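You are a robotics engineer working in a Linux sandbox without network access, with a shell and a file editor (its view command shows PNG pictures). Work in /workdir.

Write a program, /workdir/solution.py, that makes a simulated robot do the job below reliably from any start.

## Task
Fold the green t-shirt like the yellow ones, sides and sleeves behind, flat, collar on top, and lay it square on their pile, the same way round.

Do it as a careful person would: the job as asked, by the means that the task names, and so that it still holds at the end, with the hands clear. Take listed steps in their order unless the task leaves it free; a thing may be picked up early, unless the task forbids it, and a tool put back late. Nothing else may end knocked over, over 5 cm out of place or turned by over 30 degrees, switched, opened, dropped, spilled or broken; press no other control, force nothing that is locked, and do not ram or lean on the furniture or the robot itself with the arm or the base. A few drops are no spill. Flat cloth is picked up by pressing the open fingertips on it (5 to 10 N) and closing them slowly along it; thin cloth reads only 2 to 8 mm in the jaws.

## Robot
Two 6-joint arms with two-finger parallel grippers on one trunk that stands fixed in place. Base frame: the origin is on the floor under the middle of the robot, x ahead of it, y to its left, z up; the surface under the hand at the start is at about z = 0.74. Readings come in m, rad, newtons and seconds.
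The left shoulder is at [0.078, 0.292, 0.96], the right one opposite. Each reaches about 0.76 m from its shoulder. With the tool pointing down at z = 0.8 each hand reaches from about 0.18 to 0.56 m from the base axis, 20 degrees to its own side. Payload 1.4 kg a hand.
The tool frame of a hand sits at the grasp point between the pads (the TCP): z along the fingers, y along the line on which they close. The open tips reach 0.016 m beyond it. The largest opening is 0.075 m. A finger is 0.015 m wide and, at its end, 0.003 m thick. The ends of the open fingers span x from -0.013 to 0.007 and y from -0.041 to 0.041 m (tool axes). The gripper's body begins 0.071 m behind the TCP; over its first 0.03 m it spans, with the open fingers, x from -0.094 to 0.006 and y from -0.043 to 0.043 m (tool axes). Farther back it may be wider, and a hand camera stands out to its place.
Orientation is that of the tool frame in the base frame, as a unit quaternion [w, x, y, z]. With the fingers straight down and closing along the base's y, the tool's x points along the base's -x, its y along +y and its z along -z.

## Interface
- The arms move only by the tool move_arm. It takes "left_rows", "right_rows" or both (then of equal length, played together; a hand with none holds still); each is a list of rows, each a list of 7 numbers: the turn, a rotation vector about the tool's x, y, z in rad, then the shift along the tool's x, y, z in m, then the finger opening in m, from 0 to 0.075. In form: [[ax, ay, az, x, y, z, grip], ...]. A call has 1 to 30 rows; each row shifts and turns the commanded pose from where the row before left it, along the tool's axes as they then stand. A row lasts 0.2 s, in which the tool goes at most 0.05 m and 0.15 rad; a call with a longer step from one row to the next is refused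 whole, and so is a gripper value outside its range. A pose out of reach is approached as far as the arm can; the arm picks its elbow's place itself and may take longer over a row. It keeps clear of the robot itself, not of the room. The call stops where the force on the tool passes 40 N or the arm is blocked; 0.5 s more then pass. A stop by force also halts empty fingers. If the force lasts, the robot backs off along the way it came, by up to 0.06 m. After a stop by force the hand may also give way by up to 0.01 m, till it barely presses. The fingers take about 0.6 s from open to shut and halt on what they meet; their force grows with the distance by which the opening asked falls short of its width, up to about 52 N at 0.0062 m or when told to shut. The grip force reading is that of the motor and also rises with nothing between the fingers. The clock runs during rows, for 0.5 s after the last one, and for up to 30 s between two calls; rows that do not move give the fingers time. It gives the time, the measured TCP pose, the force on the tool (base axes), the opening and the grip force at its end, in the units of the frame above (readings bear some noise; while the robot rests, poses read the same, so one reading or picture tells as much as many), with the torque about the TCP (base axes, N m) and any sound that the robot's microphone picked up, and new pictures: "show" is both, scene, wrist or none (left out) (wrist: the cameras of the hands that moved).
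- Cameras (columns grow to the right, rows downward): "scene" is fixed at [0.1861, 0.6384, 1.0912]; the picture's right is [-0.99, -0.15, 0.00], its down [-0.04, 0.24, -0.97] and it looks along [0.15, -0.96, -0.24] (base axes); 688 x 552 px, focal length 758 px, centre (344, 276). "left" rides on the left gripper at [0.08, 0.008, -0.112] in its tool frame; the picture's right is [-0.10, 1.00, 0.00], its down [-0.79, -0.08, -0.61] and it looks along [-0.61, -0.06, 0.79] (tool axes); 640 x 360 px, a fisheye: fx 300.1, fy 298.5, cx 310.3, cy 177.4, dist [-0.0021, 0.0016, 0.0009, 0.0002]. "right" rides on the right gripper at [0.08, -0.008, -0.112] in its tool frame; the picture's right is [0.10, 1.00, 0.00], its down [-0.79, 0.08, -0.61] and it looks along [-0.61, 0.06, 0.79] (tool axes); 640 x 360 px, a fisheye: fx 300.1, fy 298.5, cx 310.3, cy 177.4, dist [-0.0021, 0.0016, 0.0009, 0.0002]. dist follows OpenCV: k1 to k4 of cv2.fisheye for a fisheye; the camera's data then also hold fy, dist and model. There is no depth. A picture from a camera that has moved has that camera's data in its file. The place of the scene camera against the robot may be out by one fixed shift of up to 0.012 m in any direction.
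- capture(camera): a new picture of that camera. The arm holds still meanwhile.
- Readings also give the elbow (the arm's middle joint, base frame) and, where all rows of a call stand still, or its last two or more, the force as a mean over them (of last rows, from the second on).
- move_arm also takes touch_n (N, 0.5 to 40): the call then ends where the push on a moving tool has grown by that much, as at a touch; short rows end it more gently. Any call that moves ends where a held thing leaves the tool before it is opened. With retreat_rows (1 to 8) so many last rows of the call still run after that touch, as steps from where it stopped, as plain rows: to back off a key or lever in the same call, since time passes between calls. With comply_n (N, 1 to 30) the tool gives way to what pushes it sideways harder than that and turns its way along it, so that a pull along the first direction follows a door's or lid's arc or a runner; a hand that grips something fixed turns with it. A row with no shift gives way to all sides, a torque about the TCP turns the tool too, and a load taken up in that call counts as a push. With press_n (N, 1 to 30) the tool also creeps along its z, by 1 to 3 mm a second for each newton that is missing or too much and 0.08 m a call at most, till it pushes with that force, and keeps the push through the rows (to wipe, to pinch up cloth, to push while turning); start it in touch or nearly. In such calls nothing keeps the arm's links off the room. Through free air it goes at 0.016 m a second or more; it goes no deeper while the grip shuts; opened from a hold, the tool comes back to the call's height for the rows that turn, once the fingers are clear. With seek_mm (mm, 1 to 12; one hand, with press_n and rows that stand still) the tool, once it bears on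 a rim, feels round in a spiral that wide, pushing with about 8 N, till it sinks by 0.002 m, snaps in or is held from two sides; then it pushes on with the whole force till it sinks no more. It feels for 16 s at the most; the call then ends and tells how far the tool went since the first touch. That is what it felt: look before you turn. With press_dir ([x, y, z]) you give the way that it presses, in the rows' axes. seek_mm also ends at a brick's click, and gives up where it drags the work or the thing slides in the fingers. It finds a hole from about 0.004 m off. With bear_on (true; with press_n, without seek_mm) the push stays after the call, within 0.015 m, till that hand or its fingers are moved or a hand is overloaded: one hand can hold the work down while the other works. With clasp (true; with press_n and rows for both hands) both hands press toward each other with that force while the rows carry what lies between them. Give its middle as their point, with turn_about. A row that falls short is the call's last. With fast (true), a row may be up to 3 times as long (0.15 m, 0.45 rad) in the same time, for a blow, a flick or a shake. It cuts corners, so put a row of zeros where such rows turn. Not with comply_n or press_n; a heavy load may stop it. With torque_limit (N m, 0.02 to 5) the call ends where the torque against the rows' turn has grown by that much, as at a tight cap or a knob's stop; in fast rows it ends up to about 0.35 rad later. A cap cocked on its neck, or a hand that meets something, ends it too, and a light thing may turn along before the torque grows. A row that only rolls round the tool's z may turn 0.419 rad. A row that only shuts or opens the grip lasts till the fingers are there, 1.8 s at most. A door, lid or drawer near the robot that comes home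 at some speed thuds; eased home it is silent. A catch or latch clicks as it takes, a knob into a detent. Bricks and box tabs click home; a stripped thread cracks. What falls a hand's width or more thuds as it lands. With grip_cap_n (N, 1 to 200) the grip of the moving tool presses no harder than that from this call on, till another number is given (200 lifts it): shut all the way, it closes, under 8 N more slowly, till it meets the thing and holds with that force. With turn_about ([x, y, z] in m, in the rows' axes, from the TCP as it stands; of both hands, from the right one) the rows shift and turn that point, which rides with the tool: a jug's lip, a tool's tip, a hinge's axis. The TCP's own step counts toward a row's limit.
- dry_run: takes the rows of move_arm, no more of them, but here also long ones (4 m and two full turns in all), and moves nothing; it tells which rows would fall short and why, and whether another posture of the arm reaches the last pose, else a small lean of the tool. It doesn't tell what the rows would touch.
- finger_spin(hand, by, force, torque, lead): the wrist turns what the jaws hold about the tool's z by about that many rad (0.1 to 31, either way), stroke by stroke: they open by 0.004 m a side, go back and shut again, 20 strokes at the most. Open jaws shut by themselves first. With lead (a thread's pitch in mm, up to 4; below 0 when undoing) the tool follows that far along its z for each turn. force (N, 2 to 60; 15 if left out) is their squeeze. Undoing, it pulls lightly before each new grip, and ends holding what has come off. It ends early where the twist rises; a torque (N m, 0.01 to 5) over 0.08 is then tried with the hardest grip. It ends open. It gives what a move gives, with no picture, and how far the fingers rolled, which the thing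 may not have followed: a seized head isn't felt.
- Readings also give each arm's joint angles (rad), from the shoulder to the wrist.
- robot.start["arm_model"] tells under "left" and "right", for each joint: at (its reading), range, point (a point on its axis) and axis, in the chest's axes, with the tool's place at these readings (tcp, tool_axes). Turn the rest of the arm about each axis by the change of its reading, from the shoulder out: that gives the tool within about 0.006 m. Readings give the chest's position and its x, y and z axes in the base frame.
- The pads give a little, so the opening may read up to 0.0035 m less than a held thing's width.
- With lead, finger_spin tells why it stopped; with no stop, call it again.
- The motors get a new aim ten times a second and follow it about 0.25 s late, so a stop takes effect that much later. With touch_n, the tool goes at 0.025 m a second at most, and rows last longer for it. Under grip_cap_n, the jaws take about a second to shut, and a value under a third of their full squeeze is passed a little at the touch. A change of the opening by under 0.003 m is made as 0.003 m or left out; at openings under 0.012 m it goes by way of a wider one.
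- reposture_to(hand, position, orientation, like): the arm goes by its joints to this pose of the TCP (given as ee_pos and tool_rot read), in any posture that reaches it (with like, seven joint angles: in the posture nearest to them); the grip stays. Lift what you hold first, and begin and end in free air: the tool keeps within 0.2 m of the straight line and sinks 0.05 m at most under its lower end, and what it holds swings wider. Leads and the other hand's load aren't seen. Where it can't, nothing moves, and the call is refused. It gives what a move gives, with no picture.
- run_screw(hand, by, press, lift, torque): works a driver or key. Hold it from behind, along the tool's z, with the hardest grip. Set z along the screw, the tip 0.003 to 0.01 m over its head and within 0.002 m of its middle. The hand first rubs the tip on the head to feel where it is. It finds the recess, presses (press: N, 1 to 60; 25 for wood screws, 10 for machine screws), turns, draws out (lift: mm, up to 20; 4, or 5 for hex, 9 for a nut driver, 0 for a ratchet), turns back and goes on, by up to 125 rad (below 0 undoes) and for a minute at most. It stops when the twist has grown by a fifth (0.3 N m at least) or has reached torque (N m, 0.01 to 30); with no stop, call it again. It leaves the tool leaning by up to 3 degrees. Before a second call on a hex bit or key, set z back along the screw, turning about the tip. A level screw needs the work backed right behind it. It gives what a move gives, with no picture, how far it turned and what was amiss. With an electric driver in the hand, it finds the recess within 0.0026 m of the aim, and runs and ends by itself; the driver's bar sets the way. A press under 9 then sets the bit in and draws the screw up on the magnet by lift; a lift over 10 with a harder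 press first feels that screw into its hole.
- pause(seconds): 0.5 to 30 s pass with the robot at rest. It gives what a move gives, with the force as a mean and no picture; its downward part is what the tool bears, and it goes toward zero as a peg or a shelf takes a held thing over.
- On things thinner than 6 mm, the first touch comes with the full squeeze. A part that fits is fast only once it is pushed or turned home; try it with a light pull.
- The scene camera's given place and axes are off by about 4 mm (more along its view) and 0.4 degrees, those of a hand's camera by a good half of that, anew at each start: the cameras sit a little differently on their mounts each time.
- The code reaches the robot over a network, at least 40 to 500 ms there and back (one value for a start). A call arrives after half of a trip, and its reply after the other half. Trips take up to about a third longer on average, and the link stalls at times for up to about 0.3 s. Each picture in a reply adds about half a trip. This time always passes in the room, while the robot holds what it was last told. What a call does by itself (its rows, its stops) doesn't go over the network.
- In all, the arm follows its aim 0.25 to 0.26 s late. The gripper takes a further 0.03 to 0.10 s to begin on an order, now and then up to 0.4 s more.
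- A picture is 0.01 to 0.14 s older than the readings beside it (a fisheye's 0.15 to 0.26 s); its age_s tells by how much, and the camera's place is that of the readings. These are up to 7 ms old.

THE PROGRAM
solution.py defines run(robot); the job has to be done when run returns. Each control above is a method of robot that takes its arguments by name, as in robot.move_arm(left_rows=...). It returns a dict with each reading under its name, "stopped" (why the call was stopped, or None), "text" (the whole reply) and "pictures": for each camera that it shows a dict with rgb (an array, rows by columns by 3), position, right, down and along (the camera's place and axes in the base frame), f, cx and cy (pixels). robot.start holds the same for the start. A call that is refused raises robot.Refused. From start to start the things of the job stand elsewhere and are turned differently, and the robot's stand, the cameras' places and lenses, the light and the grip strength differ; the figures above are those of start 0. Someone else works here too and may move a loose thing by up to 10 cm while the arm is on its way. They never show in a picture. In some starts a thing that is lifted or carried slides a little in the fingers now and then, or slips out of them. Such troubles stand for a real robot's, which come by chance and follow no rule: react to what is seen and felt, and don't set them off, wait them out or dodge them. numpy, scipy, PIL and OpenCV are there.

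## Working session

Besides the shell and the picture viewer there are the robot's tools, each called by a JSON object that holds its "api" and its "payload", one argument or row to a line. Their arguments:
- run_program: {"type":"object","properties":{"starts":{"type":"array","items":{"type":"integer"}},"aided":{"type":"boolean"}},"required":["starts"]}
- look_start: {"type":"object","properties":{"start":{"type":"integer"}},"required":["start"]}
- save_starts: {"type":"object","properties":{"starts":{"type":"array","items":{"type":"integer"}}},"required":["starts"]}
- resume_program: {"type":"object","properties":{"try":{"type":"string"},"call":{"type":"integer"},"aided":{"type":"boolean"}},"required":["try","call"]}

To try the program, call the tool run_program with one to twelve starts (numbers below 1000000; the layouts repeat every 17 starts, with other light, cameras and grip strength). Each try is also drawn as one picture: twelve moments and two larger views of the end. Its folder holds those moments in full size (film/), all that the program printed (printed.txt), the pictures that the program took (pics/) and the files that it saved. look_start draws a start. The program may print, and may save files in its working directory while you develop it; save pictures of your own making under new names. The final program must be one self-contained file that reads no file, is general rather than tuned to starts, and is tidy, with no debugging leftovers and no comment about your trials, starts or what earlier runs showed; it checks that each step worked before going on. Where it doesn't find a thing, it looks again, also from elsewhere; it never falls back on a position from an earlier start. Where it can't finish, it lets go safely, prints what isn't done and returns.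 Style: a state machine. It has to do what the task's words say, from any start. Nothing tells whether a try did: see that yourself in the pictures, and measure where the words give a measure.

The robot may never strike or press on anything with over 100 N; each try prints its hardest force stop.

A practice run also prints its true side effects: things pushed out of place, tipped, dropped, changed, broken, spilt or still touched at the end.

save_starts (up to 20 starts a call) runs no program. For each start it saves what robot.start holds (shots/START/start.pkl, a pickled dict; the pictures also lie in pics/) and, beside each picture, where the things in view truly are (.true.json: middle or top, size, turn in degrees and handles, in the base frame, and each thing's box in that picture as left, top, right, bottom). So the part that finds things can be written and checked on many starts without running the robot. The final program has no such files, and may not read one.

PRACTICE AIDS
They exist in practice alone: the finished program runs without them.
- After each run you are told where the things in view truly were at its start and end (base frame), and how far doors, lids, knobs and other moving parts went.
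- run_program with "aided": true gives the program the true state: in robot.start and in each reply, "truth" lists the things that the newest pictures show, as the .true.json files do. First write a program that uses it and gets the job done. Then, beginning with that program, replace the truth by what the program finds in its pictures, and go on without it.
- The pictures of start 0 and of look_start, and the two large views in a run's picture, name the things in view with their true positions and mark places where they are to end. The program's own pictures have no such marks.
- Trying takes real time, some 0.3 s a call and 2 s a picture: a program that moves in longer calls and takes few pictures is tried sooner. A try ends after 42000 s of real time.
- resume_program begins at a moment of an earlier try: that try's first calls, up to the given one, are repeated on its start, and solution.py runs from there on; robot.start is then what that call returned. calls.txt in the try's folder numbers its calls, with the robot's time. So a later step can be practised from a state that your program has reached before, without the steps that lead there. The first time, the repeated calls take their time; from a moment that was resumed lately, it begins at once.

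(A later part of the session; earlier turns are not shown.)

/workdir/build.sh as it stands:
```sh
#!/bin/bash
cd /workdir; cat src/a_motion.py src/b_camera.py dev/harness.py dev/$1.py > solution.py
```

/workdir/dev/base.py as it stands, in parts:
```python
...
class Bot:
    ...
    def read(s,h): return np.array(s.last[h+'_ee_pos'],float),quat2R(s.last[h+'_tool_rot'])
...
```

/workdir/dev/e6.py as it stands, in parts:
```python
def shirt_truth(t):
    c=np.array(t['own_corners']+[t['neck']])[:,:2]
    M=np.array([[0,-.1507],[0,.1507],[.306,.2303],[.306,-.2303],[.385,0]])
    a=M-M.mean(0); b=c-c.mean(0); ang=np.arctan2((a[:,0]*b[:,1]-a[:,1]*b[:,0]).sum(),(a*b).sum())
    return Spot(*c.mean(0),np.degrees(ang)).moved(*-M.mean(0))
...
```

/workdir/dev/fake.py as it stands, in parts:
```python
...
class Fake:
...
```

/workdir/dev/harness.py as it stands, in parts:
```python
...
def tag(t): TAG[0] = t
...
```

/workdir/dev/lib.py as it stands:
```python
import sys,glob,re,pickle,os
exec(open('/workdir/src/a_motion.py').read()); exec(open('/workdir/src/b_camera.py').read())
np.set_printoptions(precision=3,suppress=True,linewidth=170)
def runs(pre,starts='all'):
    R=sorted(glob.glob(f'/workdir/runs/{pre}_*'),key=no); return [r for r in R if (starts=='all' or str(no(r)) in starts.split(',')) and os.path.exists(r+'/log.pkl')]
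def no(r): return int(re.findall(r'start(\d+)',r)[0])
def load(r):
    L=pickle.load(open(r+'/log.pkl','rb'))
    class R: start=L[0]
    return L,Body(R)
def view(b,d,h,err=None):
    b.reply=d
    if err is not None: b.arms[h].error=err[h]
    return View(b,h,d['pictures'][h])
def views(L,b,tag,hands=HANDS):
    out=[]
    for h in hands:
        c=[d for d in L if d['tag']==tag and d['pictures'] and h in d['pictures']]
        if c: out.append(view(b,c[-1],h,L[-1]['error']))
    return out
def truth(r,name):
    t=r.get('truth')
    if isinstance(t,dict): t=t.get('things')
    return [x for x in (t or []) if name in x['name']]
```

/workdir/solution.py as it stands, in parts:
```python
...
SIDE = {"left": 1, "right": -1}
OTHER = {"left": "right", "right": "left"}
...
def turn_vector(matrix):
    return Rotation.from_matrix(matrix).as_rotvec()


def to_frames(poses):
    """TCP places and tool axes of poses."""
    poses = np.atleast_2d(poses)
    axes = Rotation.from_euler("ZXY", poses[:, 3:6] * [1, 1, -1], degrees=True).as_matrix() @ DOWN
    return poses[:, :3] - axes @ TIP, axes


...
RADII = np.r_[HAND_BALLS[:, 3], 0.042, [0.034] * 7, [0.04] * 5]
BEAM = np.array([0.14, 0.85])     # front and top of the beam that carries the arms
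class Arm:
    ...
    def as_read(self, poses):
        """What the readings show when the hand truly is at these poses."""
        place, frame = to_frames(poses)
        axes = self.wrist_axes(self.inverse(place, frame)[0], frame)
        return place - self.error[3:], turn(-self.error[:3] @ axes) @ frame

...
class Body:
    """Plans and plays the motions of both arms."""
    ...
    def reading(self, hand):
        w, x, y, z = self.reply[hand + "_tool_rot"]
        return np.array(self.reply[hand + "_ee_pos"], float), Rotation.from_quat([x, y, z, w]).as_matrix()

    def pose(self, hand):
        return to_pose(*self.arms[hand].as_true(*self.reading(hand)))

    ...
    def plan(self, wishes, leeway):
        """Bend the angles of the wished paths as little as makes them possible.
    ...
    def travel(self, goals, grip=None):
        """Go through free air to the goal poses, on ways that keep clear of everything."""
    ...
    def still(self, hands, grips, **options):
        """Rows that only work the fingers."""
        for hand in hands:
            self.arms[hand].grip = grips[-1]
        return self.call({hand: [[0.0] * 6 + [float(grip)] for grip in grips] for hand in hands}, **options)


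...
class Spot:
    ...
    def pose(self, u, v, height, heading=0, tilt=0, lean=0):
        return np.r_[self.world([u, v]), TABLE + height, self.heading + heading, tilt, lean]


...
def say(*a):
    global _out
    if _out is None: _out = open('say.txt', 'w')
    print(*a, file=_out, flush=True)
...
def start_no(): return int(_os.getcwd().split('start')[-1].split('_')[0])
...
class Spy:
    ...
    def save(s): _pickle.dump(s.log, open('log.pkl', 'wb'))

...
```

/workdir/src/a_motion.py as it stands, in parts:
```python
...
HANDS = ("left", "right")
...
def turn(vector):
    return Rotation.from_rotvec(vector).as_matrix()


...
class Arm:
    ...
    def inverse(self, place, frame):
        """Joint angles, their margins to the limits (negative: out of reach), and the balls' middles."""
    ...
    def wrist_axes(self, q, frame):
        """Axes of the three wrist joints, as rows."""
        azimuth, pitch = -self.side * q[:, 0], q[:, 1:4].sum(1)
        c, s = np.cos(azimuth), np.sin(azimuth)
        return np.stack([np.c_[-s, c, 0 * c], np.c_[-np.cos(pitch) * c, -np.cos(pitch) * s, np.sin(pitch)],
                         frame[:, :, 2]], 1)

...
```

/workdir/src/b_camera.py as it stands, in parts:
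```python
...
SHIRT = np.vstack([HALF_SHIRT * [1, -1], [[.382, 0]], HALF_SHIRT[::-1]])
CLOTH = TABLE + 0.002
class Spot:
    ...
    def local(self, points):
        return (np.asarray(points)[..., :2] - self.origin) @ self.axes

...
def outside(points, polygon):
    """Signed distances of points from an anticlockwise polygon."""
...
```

```bash
cd /workdir/dev; cat > c1.py <<'E'
from lib import *
exec(open('e6.py').read().split('def aided_cal')[0])
for r in runs('008')[:5]:
    L,b=load(r); S=shirt_truth(truth(L[0],'green')[0])
    for h in HANDS:
        for tag in('start','survey','look'):
            v=views(L,b,tag,[h])[0]
            if len(v.green_rim)<60: continue
            def G(x):
                F=v.frame@turn(x[:3]); p=v.place+x[3:]+F@v.mount[0]; d=v.green_rim@(F@v.mount[1]).T; return p+d*((CLOTH-p[2])/np.minimum(d[:,2],-.02))[:,None]
            f=lambda x:np.r_[outside(S.local(G(x)),SHIRT)/0.001,x/np.r_[[.1]*3,[.02]*3]]
            fit=least_squares(f,np.zeros(6),loss='soft_l1'); x=fit.x; sd=np.sqrt(np.diag(np.linalg.inv(fit.jac.T@fit.jac)))
            A=v.arm.wrist_axes(v.arm.inverse(v.place[None],v.frame[None])[0],v.frame[None])[0]; w=v.frame@x[:3]
            print(no(r),h[0],tag.ljust(6),len(v.green_rim),'tool',np.degrees(x[:3]).round(1),'joint',np.degrees(np.linalg.solve(A.T,w)).round(1),'base',np.degrees(w).round(1),'shift',(x[3:]*1000).round(1),'res',round(np.median(abs(f(x))),2))
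E
python c1.py
```

```text
206 l start  211 tool [-1.5  0.7 -0.5] joint [ 1.3  1.  -0.4] base [1.5 0.7 0.5] shift [0.3 3.1 2.2] res 0.29
206 l survey 188 tool [-1.3  0.7 -0.7] joint [ 1.2  0.9 -0.6] base [1.4 0.5 0.7] shift [ 3.9  5.2 -0.2] res 0.32
206 l look   235 tool [ 1.7  0.8 -0.7] joint [ 1.8 -0.6 -0.9] base [0.3 1.8 0.8] shift [ 2.8  4.9 -3.2] res 0.42
206 r start  229 tool [ 0.2 -0.1  1.9] joint [ 0.  -0.2  1.9] base [-0.2 -0.  -1.9] shift [ 2.7  0.  -2.1] res 0.22
206 r survey 169 tool [-0.4 -0.5  2.3] joint [-0.3  0.6  2.3] base [ 0.6 -0.4 -2.3] shift [ 4.4  2.7 -2.1] res 0.49
206 r look   251 tool [-0.6 -0.1  1.7] joint [0.4 0.5 1.8] base [ 0.5  0.5 -1.7] shift [ 1.7  2.  -4.5] res 0.33
227 l start  203 tool [-3.1  0.7  2.9] joint [2.3 2.1 3. ] base [ 3.1  0.6 -2.9] shift [ 3.7  4.1 -2.6] res 0.26
227 l survey 193 tool [-2.7  1.3  2.7] joint [2.3 1.8 2.7] base [ 3.   0.7 -2.6] shift [ 5.9  2.7 -4. ] res 0.25
227 l look   262 tool [ 1.5  2.4 -2.7] joint [ 2.8  0.7 -3. ] base [1.5 2.  3.1] shift [-2.7 -3.6 -3.7] res 0.4
227 r start  194 tool [-0.1 -0.8 -4.5] joint [-0.8 -0.1 -4.5] base [ 0.1 -0.8  4.5] shift [ 5.6  1.  -1.3] res 0.33
227 r survey 171 tool [ 0.2 -0.7 -4.3] joint [-0.8  0.1 -4.3] base [-0.3 -0.7  4.3] shift [ 7.4  2.4 -0.9] res 0.41
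227 r look   223 tool [-0.6 -0.9 -4. ] joint [-0.2  1.  -4.1] base [0.4 0.5 4.1] shift [ 7.   6.3 -4.8] res 0.36
253 l start  218 tool [-3.1  2.8  0.9] joint [4.  1.3 0.9] base [ 3.1  2.8 -0.9] shift [0.3 4.7 1.9] res 0.26
253 l survey 197 tool [-2.8  3.4  0.5] joint [4.3 1.1 0.5] base [ 3.4  2.9 -0.5] shift [ 2.9  7.3 -0.8] res 0.28
253 l look   263 tool [2.9 3.4 0.6] joint [4.5 0.5 0.1] base [ 2.7  3.6 -0.1] shift [-0.6  7.9 -2.1] res 0.41
253 r start  197 tool [ 0.8 -0.9  1. ] joint [-0.5 -1.1  1. ] base [-0.8 -0.9 -1.1] shift [ 7.3  1.2 -5.7] res 0.39
253 r survey 153 tool [0.7 0.2 1. ] joint [-0.1 -0.7  1. ] base [-0.6  0.  -1. ] shift [  7.6   5.4 -10.7] res 0.37
253 r look   248 tool [0.6 0.7 1.1] joint [ 0.  -1.   1.1] base [-0.7 -0.5 -1.2] shift [ 2.8  4.2 -4.8] res 0.4
259 l start  189 tool [-2.9 -1.7  3.8] joint [0.1 3.4 3.8] base [ 2.9 -1.7 -3.7] shift [ 9.   0.5 -0. ] res 0.29
259 l survey 186 tool [-2.9 -1.5  3.3] joint [-0.   3.3  3.3] base [ 2.9 -2.  -3.1] shift [11.6 -0.1 -0.3] res 0.3
259 l look   236 tool [-1.2  2.3  2.6] joint [0.6 2.5 2.5] base [ 2.8 -0.6 -2.2] shift [ 8.2 -5.8  1.3] res 0.36
259 r start  190 tool [-2.6 -3.   5.8] joint [-3.7  1.4  5.8] base [ 2.7 -2.9 -5.8] shift [-1.5  7.3 -5.9] res 0.27
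259 r survey 117 tool [-0.4 -4.   5.9] joint [-3.5  1.8  5.9] base [ 1.3 -3.9 -5.8] shift [  3.1   3.7 -12. ] res 0.36
259 r look   229 tool [ 0.9 -3.7  6.3] joint [-3.2  2.2  6. ] base [ 4.3 -1.9 -5.7] shift [-8.3  4.5 -8.1] res 0.39
272 l start  188 tool [-0.5  2.2 -1.1] joint [ 2.2 -0.6 -1.1] base [0.6 2.2 1.1] shift [3.5 3.3 2.5] res 0.31
272 l survey 186 tool [-0.5  2.3 -1.4] joint [ 2.3 -0.6 -1.3] base [0.8 2.3 1.3] shift [4.9 4.7 0.1] res 0.37
272 l look   189 tool [ 2.5  0.4 -1.6] joint [ 2.1 -1.4 -1.8] base [-0.4  2.5  1.6] shift [-1.7  5.5 -6.4] res 0.44
272 r start  197 tool [0.3 0.3 0.3] joint [ 0.4 -0.   0.3] base [-0.3  0.3 -0.3] shift [ 6.6 -0.5 -4.7] res 0.25
272 r survey 132 tool [-1.3  0.   0.5] joint [0.5 1.2 0.5] base [ 1.3  0.2 -0.5] shift [ 10.6   6.8 -15.3] res 0.6
272 r look   196 tool [-0.8 -0.1  0.2] joint [0.5 0.6 0.3] base [ 0.3  0.7 -0.2] shift [ 2.7  3.7 -8.6] res 0.41
```

```bash
cd /workdir/dev; cat > c2.py <<'E'
from lib import *
exec(open('e6.py').read().split('def aided_cal')[0])
out=[]
for r in runs('008'):
    L,b=load(r); S0=shirt_truth(truth(L[0],'green')[0]); slid=any(d['tag']=='slid' for d in L)
    for h in HANDS:
        s=f'{no(r)} {h[0]}'
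        for tag in('start','survey','look','slid','slide press' if slid else 'right press'):
            c=[i for i,d in enumerate(L) if d['tag']==tag and d['pictures'] and h in d['pictures']]
            if not c: continue
            d=L[c[-1]]; v=view(b,d,h); S=shirt_truth(truth(d,'green')[0]) if tag=='slid' else S0
            if len(v.green_rim)<40: continue
            def G(x):
                F=v.frame@turn(x[:3]); p=v.place+x[3:]+F@v.mount[0]; d=v.green_rim@(F@v.mount[1]).T; return p+d*((CLOTH-p[2])/np.minimum(d[:,2],-.02))[:,None]
            f=lambda x:np.r_[outside(S.local(G(x)),SHIRT)/0.001,x/np.r_[[.1]*3,[.02]*3]]
            fit=least_squares(f,np.zeros(6),loss='soft_l1'); x=fit.x
            q=v.arm.inverse(v.place[None],v.frame[None])[0]; A=v.arm.wrist_axes(q,v.frame[None])[0]; w=v.frame@x[:3]; j=np.degrees(np.linalg.solve(A.T,w))
            out.append(dict(run=no(r),h=h,tag=tag,x=x,w=w,j=j,q=q[0],F=v.frame,p=v.place,H=fit.jac.T@fit.jac))
            s+=f" |{tag[:3]} {str(j.round(1).tolist())}{(x[3:]*1000).round().astype(int).tolist()}".replace(', ',',')
        print(s)
pickle.dump(out,open('/tmp/cal.pkl','wb'))
E
python c2.py
```

```text
206 l |sta [1.3,1.0,-0.4][0,3,2] |sur [1.2,0.9,-0.6][4,5,0] |loo [1.8,-0.6,-0.9][3,5,-3] |rig [10.9,5.1,-0.6][23,10,-48]
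206 r |sta [0.0,-0.2,1.9][3,0,-2] |sur [-0.3,0.6,2.3][4,3,-2] |loo [0.4,0.5,1.8][2,2,-4] |rig [2.2,0.9,1.4][3,0,0]
227 l |sta [2.3,2.1,3.0][4,4,-3] |sur [2.3,1.8,2.7][6,3,-4] |loo [2.8,0.7,-3.0][-3,-4,-4] |rig [14.2,10.5,1.0][21,0,-71]
227 r |sta [-0.8,-0.1,-4.5][6,1,-1] |sur [-0.8,0.1,-4.3][7,2,-1] |loo [-0.2,1.0,-4.1][7,6,-5] |rig [0.4,4.5,-7.9][12,-5,-13]
253 l |sta [4.0,1.3,0.9][0,5,2] |sur [4.3,1.1,0.5][3,7,-1] |loo [4.5,0.5,0.1][-1,8,-2] |rig [17.2,10.7,-1.4][16,23,-82]
253 r |sta [-0.5,-1.1,1.0][7,1,-6] |sur [-0.1,-0.7,1.0][8,5,-11] |loo [0.0,-1.0,1.1][3,4,-5] |rig [2.0,2.0,-1.8][12,-6,-12]
259 l |sta [0.1,3.4,3.8][9,0,0] |sur [-0.0,3.3,3.3][12,0,0] |loo [0.6,2.5,2.5][8,-6,1] |rig [20.4,10.9,4.5][0,9,-87]
259 r |sta [-3.7,1.4,5.8][-1,7,-6] |sur [-3.5,1.8,5.9][3,4,-12] |loo [-3.2,2.2,6.0][-8,5,-8] |rig [-0.2,2.3,4.7][12,6,-4]
272 l |sta [2.2,-0.6,-1.1][3,3,3] |sur [2.3,-0.6,-1.3][5,5,0] |loo [2.1,-1.4,-1.8][-2,6,-6] |rig [47.4,-8.0,7.2][-13,37,-82]
272 r |sta [0.4,-0.0,0.3][7,-1,-5] |sur [0.5,1.2,0.5][11,7,-15] |loo [0.5,0.6,0.3][3,4,-9] |rig [3.5,0.0,0.1][10,2,3]
292 l |sta [2.4,-0.8,0.3][4,4,-1] |sur [2.1,-1.0,-0.0][8,6,-3] |loo [3.1,-1.8,-3.1][1,2,-8] |sli [1.1,-1.2,-1.5][7,-1,-8] |sli [1.7,-0.5,0.4][4,6,-2]
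292 r |sta [-1.7,0.1,4.0][1,4,-4] |sur [-2.0,0.5,4.5][6,1,-4] |loo [-1.6,0.9,4.1][-3,5,-5] |sli [-2.2,1.1,4.3][2,4,-6] |sli [-2.2,0.0,4.2][-3,1,-4]
307 l |sta [1.5,0.7,-0.8][7,2,-5] |sur [1.3,0.6,-1.0][8,3,-7] |loo [1.6,-0.3,-1.7][4,0,-10] |sli [1.7,0.7,-2.0][8,-2,0] |sli [0.6,1.5,-1.1][6,-34,-132]
307 r |sta [-1.4,0.2,-3.4][-3,4,3] |sur [-1.6,0.4,-3.4][-1,2,5] |loo [-1.0,0.8,-3.6][0,5,2] |sli [-2.2,1.4,-3.8][-5,2,2] |sli [-1.8,0.1,-3.3][-1,1,3]
339 l |sta [-1.2,1.6,-0.6][3,-6,-3] |sur [-1.6,1.3,-2.2][-1,-11,-4] |loo [-0.7,0.5,-3.7][-2,-8,-3] |sli [-1.3,0.6,-1.1][3,-6,-5] |sli [-2.0,1.6,-0.8][1,-6,-2]
339 r |sta [3.6,-0.9,-3.4][3,-2,1] |sur [3.6,-0.9,-1.4][2,8,4] |loo [5.0,-0.5,-3.0][4,-5,-1] |sli [4.4,-0.5,-3.3][5,-7,-6] |sli [3.8,-1.2,-3.5][3,-9,1]
345 l |sta [2.9,0.6,1.2][6,9,2] |sur [2.8,0.5,0.7][6,6,1] |loo [2.8,-0.4,-0.6][4,3,-3] |sli [1.1,-0.3,-0.1][10,0,0] |sli [2.1,4.2,1.4][8,8,-14]
345 r |sta [-0.8,1.2,4.7][1,6,-3] |sur [-0.8,1.9,4.8][4,4,-4] |loo [-0.1,1.9,4.9][-6,1,-7] |sli [0.1,1.5,5.2][-4,-1,-6] |sli [-1.0,1.4,4.3][-5,2,-3]
364 l |sta [-0.2,-0.3,0.7][4,-2,3] |sur [-0.2,-0.1,1.1][2,1,2] |loo [-0.0,-1.5,-4.8][-5,-5,-3] |sli [-2.0,2.3,-3.1][-11,-16,9] |sli [-1.3,0.5,0.7][3,-2,0]
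364 r |sta [1.8,-1.2,0.8][4,-4,0] |sur [1.3,-0.1,1.6][3,5,3] |loo [2.4,-0.2,0.9][-1,1,0] |sli [1.9,0.4,1.6][9,-1,1] |sli [0.6,-0.2,1.0][2,-8,-3]
383 l |sta [2.5,-1.8,-2.5][1,2,3] |sur [2.6,-1.5,-2.4][1,7,1] |loo [3.2,-2.0,-3.5][-3,5,-4] |sli [2.0,-2.4,-3.4][3,7,-7] |sli [2.0,-1.8,-2.5][0,5,0]
383 r |sta [3.2,0.3,-6.4][4,-7,1] |sur [2.7,1.4,-6.3][4,4,4] |loo [3.8,1.1,-7.0][9,0,2] |sli [3.4,1.3,-6.6][7,-1,-2] |sli [0.8,0.2,-0.3][22,29,-124]
401 l |sta [-0.0,1.6,1.6][4,0,0] |sur [-0.2,1.9,1.7][5,0,-2] |loo [0.5,0.7,-1.1][-1,-3,-1] |sli [-1.1,0.6,0.1][7,-5,-3] |sli [-0.4,1.9,1.5][4,0,1]
401 r |sta [1.7,-1.6,0.7][7,-2,-2] |sur [1.4,-0.8,1.2][4,9,0] |loo [1.9,-0.8,0.6][-1,1,-1] |sli [1.6,-0.4,1.0][3,0,-5] |sli [1.4,-1.1,0.7][0,-3,0]
```

```bash
cd /workdir/dev
python tags.py 4 250 008 227 "half done/left/200,20,520,260" "pack shut/right" "carry0/scene" "carry0/left" "carry1/scene" "carry1/left" "carry2/scene" "carry2/right" "carry3/scene" "carry3/right" "carry4/scene" "end/right"
```

```text
(1776, 750)
```

View /workdir/dev/v.png

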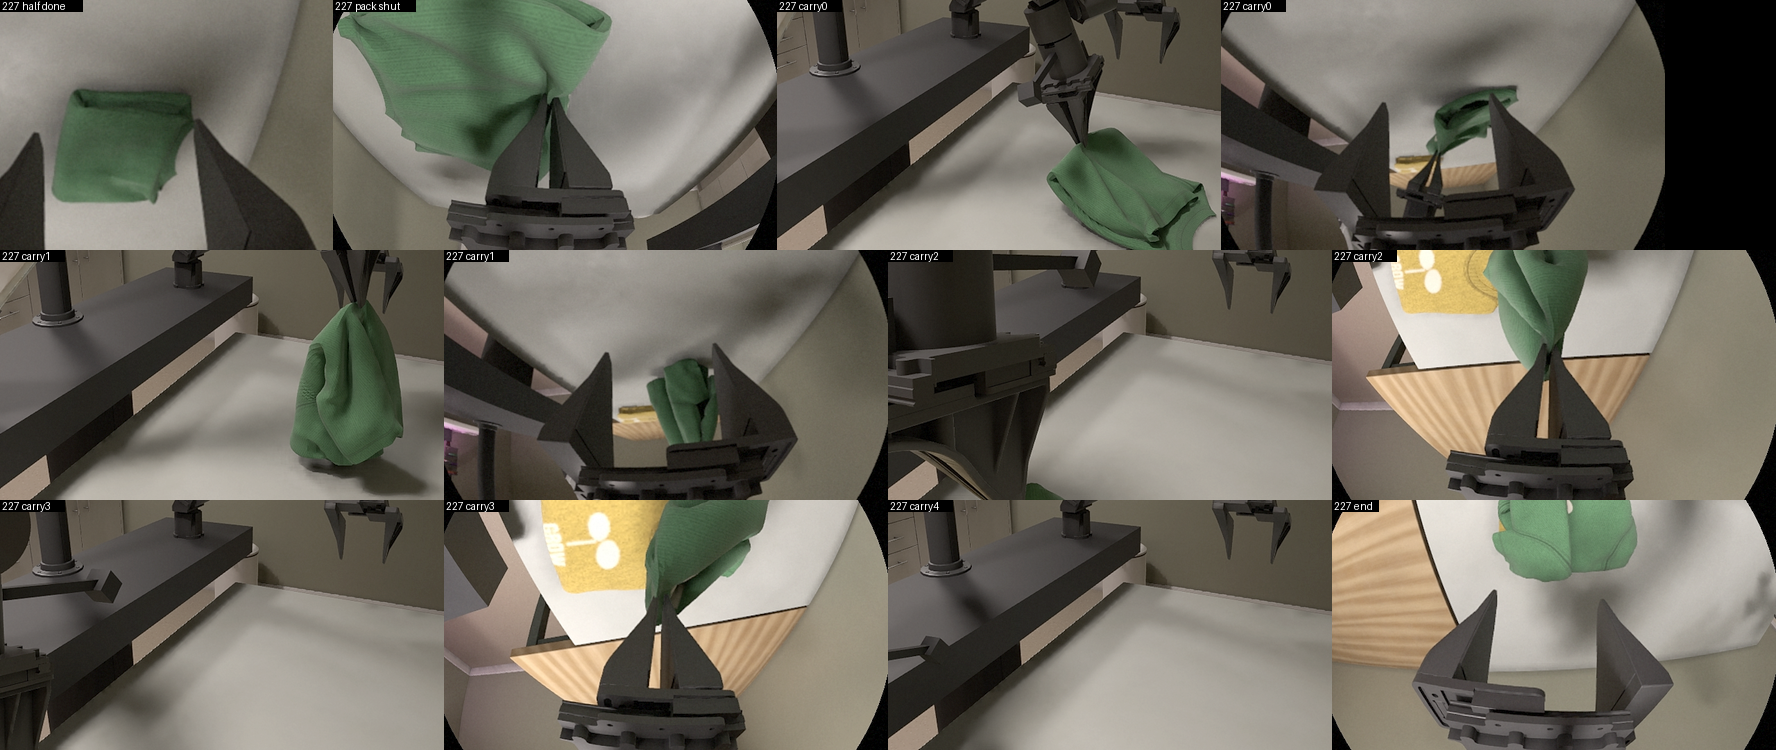

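```bash
cd /workdir/dev
cat > e7.py <<'E'

def mirror(p,h): s=SIDE[h]; return np.array(p,float)*[1,s,1,s,s,1]
def probe(robot,b,h,poses,out,kind):
    arm=b.arms[h]; P,F=to_frames(poses); p,f=arm.place,arm.frame; rows=[]
    for a,c in zip(P,F): rows.append(np.r_[turn_vector(f.T@c),(a-p)@f,0.026].tolist()); p,f=a,c
    try: r=robot.r.dry_run(**{h+'_rows':rows})
    except robot.Refused as e: say('refused',e); return
    out.append(dict(kind=kind,h=h,poses=poses,other=b.reading(OTHER[h]),text=r['text'],w=[b.reply[x+'_gripper_width'] for x in HANDS]))
def run(robot):
    robot=Spy(robot); b=robot.body=Body(robot); rng=np.random.default_rng(start_no()); out=[]
    def go(goals,grip):
        P=b.plan({h:np.array(g)[None] for h,g in goals.items()},[[20,10,10]])[0]; G={h:p[0] for h,p in P.items()}
        if b.travel(G,grip):
            for h in G: (b.arms[h].place,),(b.arms[h].frame,)=b.arms[h].as_read(G[h])
        else: say('TRAVEL failed')
    try:
        V=[([.37,.06,.96,-10,0,0],[.42,.40,.96,-10,0,0]),([.43,.15,.97,-78,10,0],)*2,([.30,.15,.80,0,0,-10],)*2,([.52,.23,.80,30,0,10],)*2,([.60,.09,.80,-55,0,35],)*2,([.27,.09,.80,-110,0,25],)*2,([.45,.10,.93,-90,0,30],[.36,.50,.90,-60,0,0]),([.43,.15,.97,-78,10,0],)*2]
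        for i,(l,r) in enumerate(V):
            tag(f'v{i}'); go({'left':l,'right':mirror(r,'right')},0.075); b.still(HANDS,[.075],show='wrist')
        for grip in (0.026,0.075):
            tag('probe'); go({'left':[.35,.3,.9,0,0,0],'right':[.35,-.3,.9,0,0,0]},grip)
            for i in range(30):
                h=HANDS[i%2]
                for _ in range(200):
                    p=mirror([.40,rng.uniform(-.05,.3),rng.uniform(.74,.80),rng.uniform(-150,60),rng.normal(0,12),rng.normal(5,18)],h); W=np.array([p-[.004*k,0,0,0,0,0] for k in range(70)])
                    _,m,B=b.arms[h].inverse(*to_frames(W)); g=(np.linalg.norm(np.maximum(B[:,:11,::2]-BEAM,0),axis=-1)-RADII[:11]).min(1); k=np.argmax(g<.075)
                    if g.min()<.02 and m[k:k+18].min()>.1: probe(robot,b,h,W[k:k+24],out,'body'); break
        for j in range(4):
            o=HANDS[j%2]; h=OTHER[o]; tag('probe')
            go({o:mirror([rng.uniform(.32,.5),rng.uniform(-.03,.08),.85,rng.uniform(-120,30),rng.normal(0,15),rng.normal(15,15)],o),h:mirror([.35,.33,.9,0,0,0],h)},0.026)
            for i in range(30):
                for _ in range(300):
                    c=b.pose(o)[:3]+np.r_[rng.uniform(-.2,.2),0,rng.normal(0,.03)]; a=rng.normal(0,.7); d=np.array([np.sin(a),np.cos(a)*SIDE[h],0])
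                    ang=mirror([0,0,0,rng.uniform(-130,50),rng.normal(0,15),rng.normal(10,18)],h)[3:]; W=np.array([np.r_[c+d*(.35-.004*k),ang] for k in range(110)])
                    _,m,B=b.arms[h].inverse(*to_frames(W)); C=b.arms[o].inverse(*[x[None] for x in b.reading(o)])[2][0]
                    g=(np.linalg.norm(B[:,:,None]-C,axis=-1)-RADII[:,None]-RADII).min((1,2)); k=np.argmax(g<.07)
                    if g.min()<-.005 and k>0 and m[k:k+22].min()>.1 and B[k:k+24,:11,0].min()>.22: probe(robot,b,h,W[k:k+28],out,'arm'); break
        say(out[0]['text']); say(out[-1]['text'])
    finally:
        robot.save(); _pickle.dump(out,open('probe.pkl','wb'))
E
cd ..; ./build.sh e7; cd dev; cat > /tmp/f7.py <<'E'
import sys,os; sys.path[:0]=['/workdir/dev','/workdir']
from fake import *
import solution as S
Fake.dry_run=lambda s,**k:{'text':'x'}
os.makedirs('/tmp/fake/start3',exist_ok=True); os.chdir('/tmp/fake/start3'); t=time.time(); S.run(Fake(3)); print(time.time()-t,len(pickle.load(open('probe.pkl','rb'))),open('say.txt').read().count('TRAVEL'))
E
OMP_NUM_THREADS=1 python /tmp/f7.py
```

```text
5.999390125274658 180 0
```

```bash
cd /workdir && ls && ls dev src && cat dev/e7.py
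```

```text
build.sh
dev
pics
runs
shots
solution.py
src
start0
dev:
base.py
c1.py
c2.py
e1.py
e2.py
e3.py
e4.py
e5.py
e6.py
e7.py
fake.py
harness.py
lib.py
m0.png
m1.png
m2.png
mont.py
p1.py
p2.py
p3.py
prim.py
t1.py
t2.py
t3.py
t4.py
t5.py
t6.py
t7.py
t8.py
tags.py
top.py
v.png
v1.png

src:
a_motion.py
b_camera.py

def mirror(p,h): s=SIDE[h]; return np.array(p,float)*[1,s,1,s,s,1]
def probe(robot,b,h,poses,out,kind):
    arm=b.arms[h]; P,F=to_frames(poses); p,f=arm.place,arm.frame; rows=[]
    for a,c in zip(P,F): rows.append(np.r_[turn_vector(f.T@c),(a-p)@f,0.026].tolist()); p,f=a,c
    try: r=robot.r.dry_run(**{h+'_rows':rows})
    except robot.Refused as e: say('refused',e); return
    out.append(dict(kind=kind,h=h,poses=poses,other=b.reading(OTHER[h]),text=r['text'],w=[b.reply[x+'_gripper_width'] for x in HANDS]))
def run(robot):
    robot=Spy(robot); b=robot.body=Body(robot); rng=np.random.default_rng(start_no()); out=[]
    def go(goals,grip):
        P=b.plan({h:np.array(g)[None] for h,g in goals.items()},[[20,10,10]])[0]; G={h:p[0] for h,p in P.items()}
        if b.travel(G,grip):
            for h in G: (b.arms[h].place,),(b.arms[h].frame,)=b.arms[h].as_read(G[h])
        else: say('TRAVEL failed')
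    try:
        V=[([.37,.06,.96,-10,0,0],[.42,.40,.96,-10,0,0]),([.43,.15,.97,-78,10,0],)*2,([.30,.15,.80,0,0,-10],)*2,([.52,.23,.80,30,0,10],)*2,([.60,.09,.80,-55,0,35],)*2,([.27,.09,.80,-110,0,25],)*2,([.45,.10,.93,-90,0,30],[.36,.50,.90,-60,0,0]),([.43,.15,.97,-78,10,0],)*2]
        for i,(l,r) in enumerate(V):
            tag(f'v{i}'); go({'left':l,'right':mirror(r,'right')},0.075); b.still(HANDS,[.075],show='wrist')
        for grip in (0.026,0.075):
            tag('probe'); go({'left':[.35,.3,.9,0,0,0],'right':[.35,-.3,.9,0,0,0]},grip)
            for i in range(30):
                h=HANDS[i%2]
                for _ in range(200):
                    p=mirror([.40,rng.uniform(-.05,.3),rng.uniform(.74,.80),rng.uniform(-150,60),rng.normal(0,12),rng.normal(5,18)],h); W=np.array([p-[.004*k,0,0,0,0,0] for k in range(70)])
                    _,m,B=b.arms[h].inverse(*to_frames(W)); g=(np.linalg.norm(np.maximum(B[:,:11,::2]-BEAM,0),axis=-1)-RADII[:11]).min(1); k=np.argmax(g<.075)
                    if g.min()<.02 and m[k:k+18].min()>.1: probe(robot,b,h,W[k:k+24],out,'body'); break
        for j in range(4):
            o=HANDS[j%2]; h=OTHER[o]; tag('probe')
            go({o:mirror([rng.uniform(.32,.5),rng.uniform(-.03,.08),.85,rng.uniform(-120,30),rng.normal(0,15),rng.normal(15,15)],o),h:mirror([.35,.33,.9,0,0,0],h)},0.026)
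            for i in range(30):
                for _ in range(300):
                    c=b.pose(o)[:3]+np.r_[rng.uniform(-.2,.2),0,rng.normal(0,.03)]; a=rng.normal(0,.7); d=np.array([np.sin(a),np.cos(a)*SIDE[h],0])
                    ang=mirror([0,0,0,rng.uniform(-130,50),rng.normal(0,15),rng.normal(10,18)],h)[3:]; W=np.array([np.r_[c+d*(.35-.004*k),ang] for k in range(110)])
                    _,m,B=b.arms[h].inverse(*to_frames(W)); C=b.arms[o].inverse(*[x[None] for x in b.reading(o)])[2][0]
                    g=(np.linalg.norm(B[:,:,None]-C,axis=-1)-RADII[:,None]-RADII).min((1,2)); k=np.argmax(g<.07)
                    if g.min()<-.005 and k>0 and m[k:k+22].min()>.1 and B[k:k+24,:11,0].min()>.22: probe(robot,b,h,W[k:k+28],out,'arm'); break
        say(out[0]['text']); say(out[-1]['text'])
    finally:
        robot.save(); _pickle.dump(out,open('probe.pkl','wb'))
```

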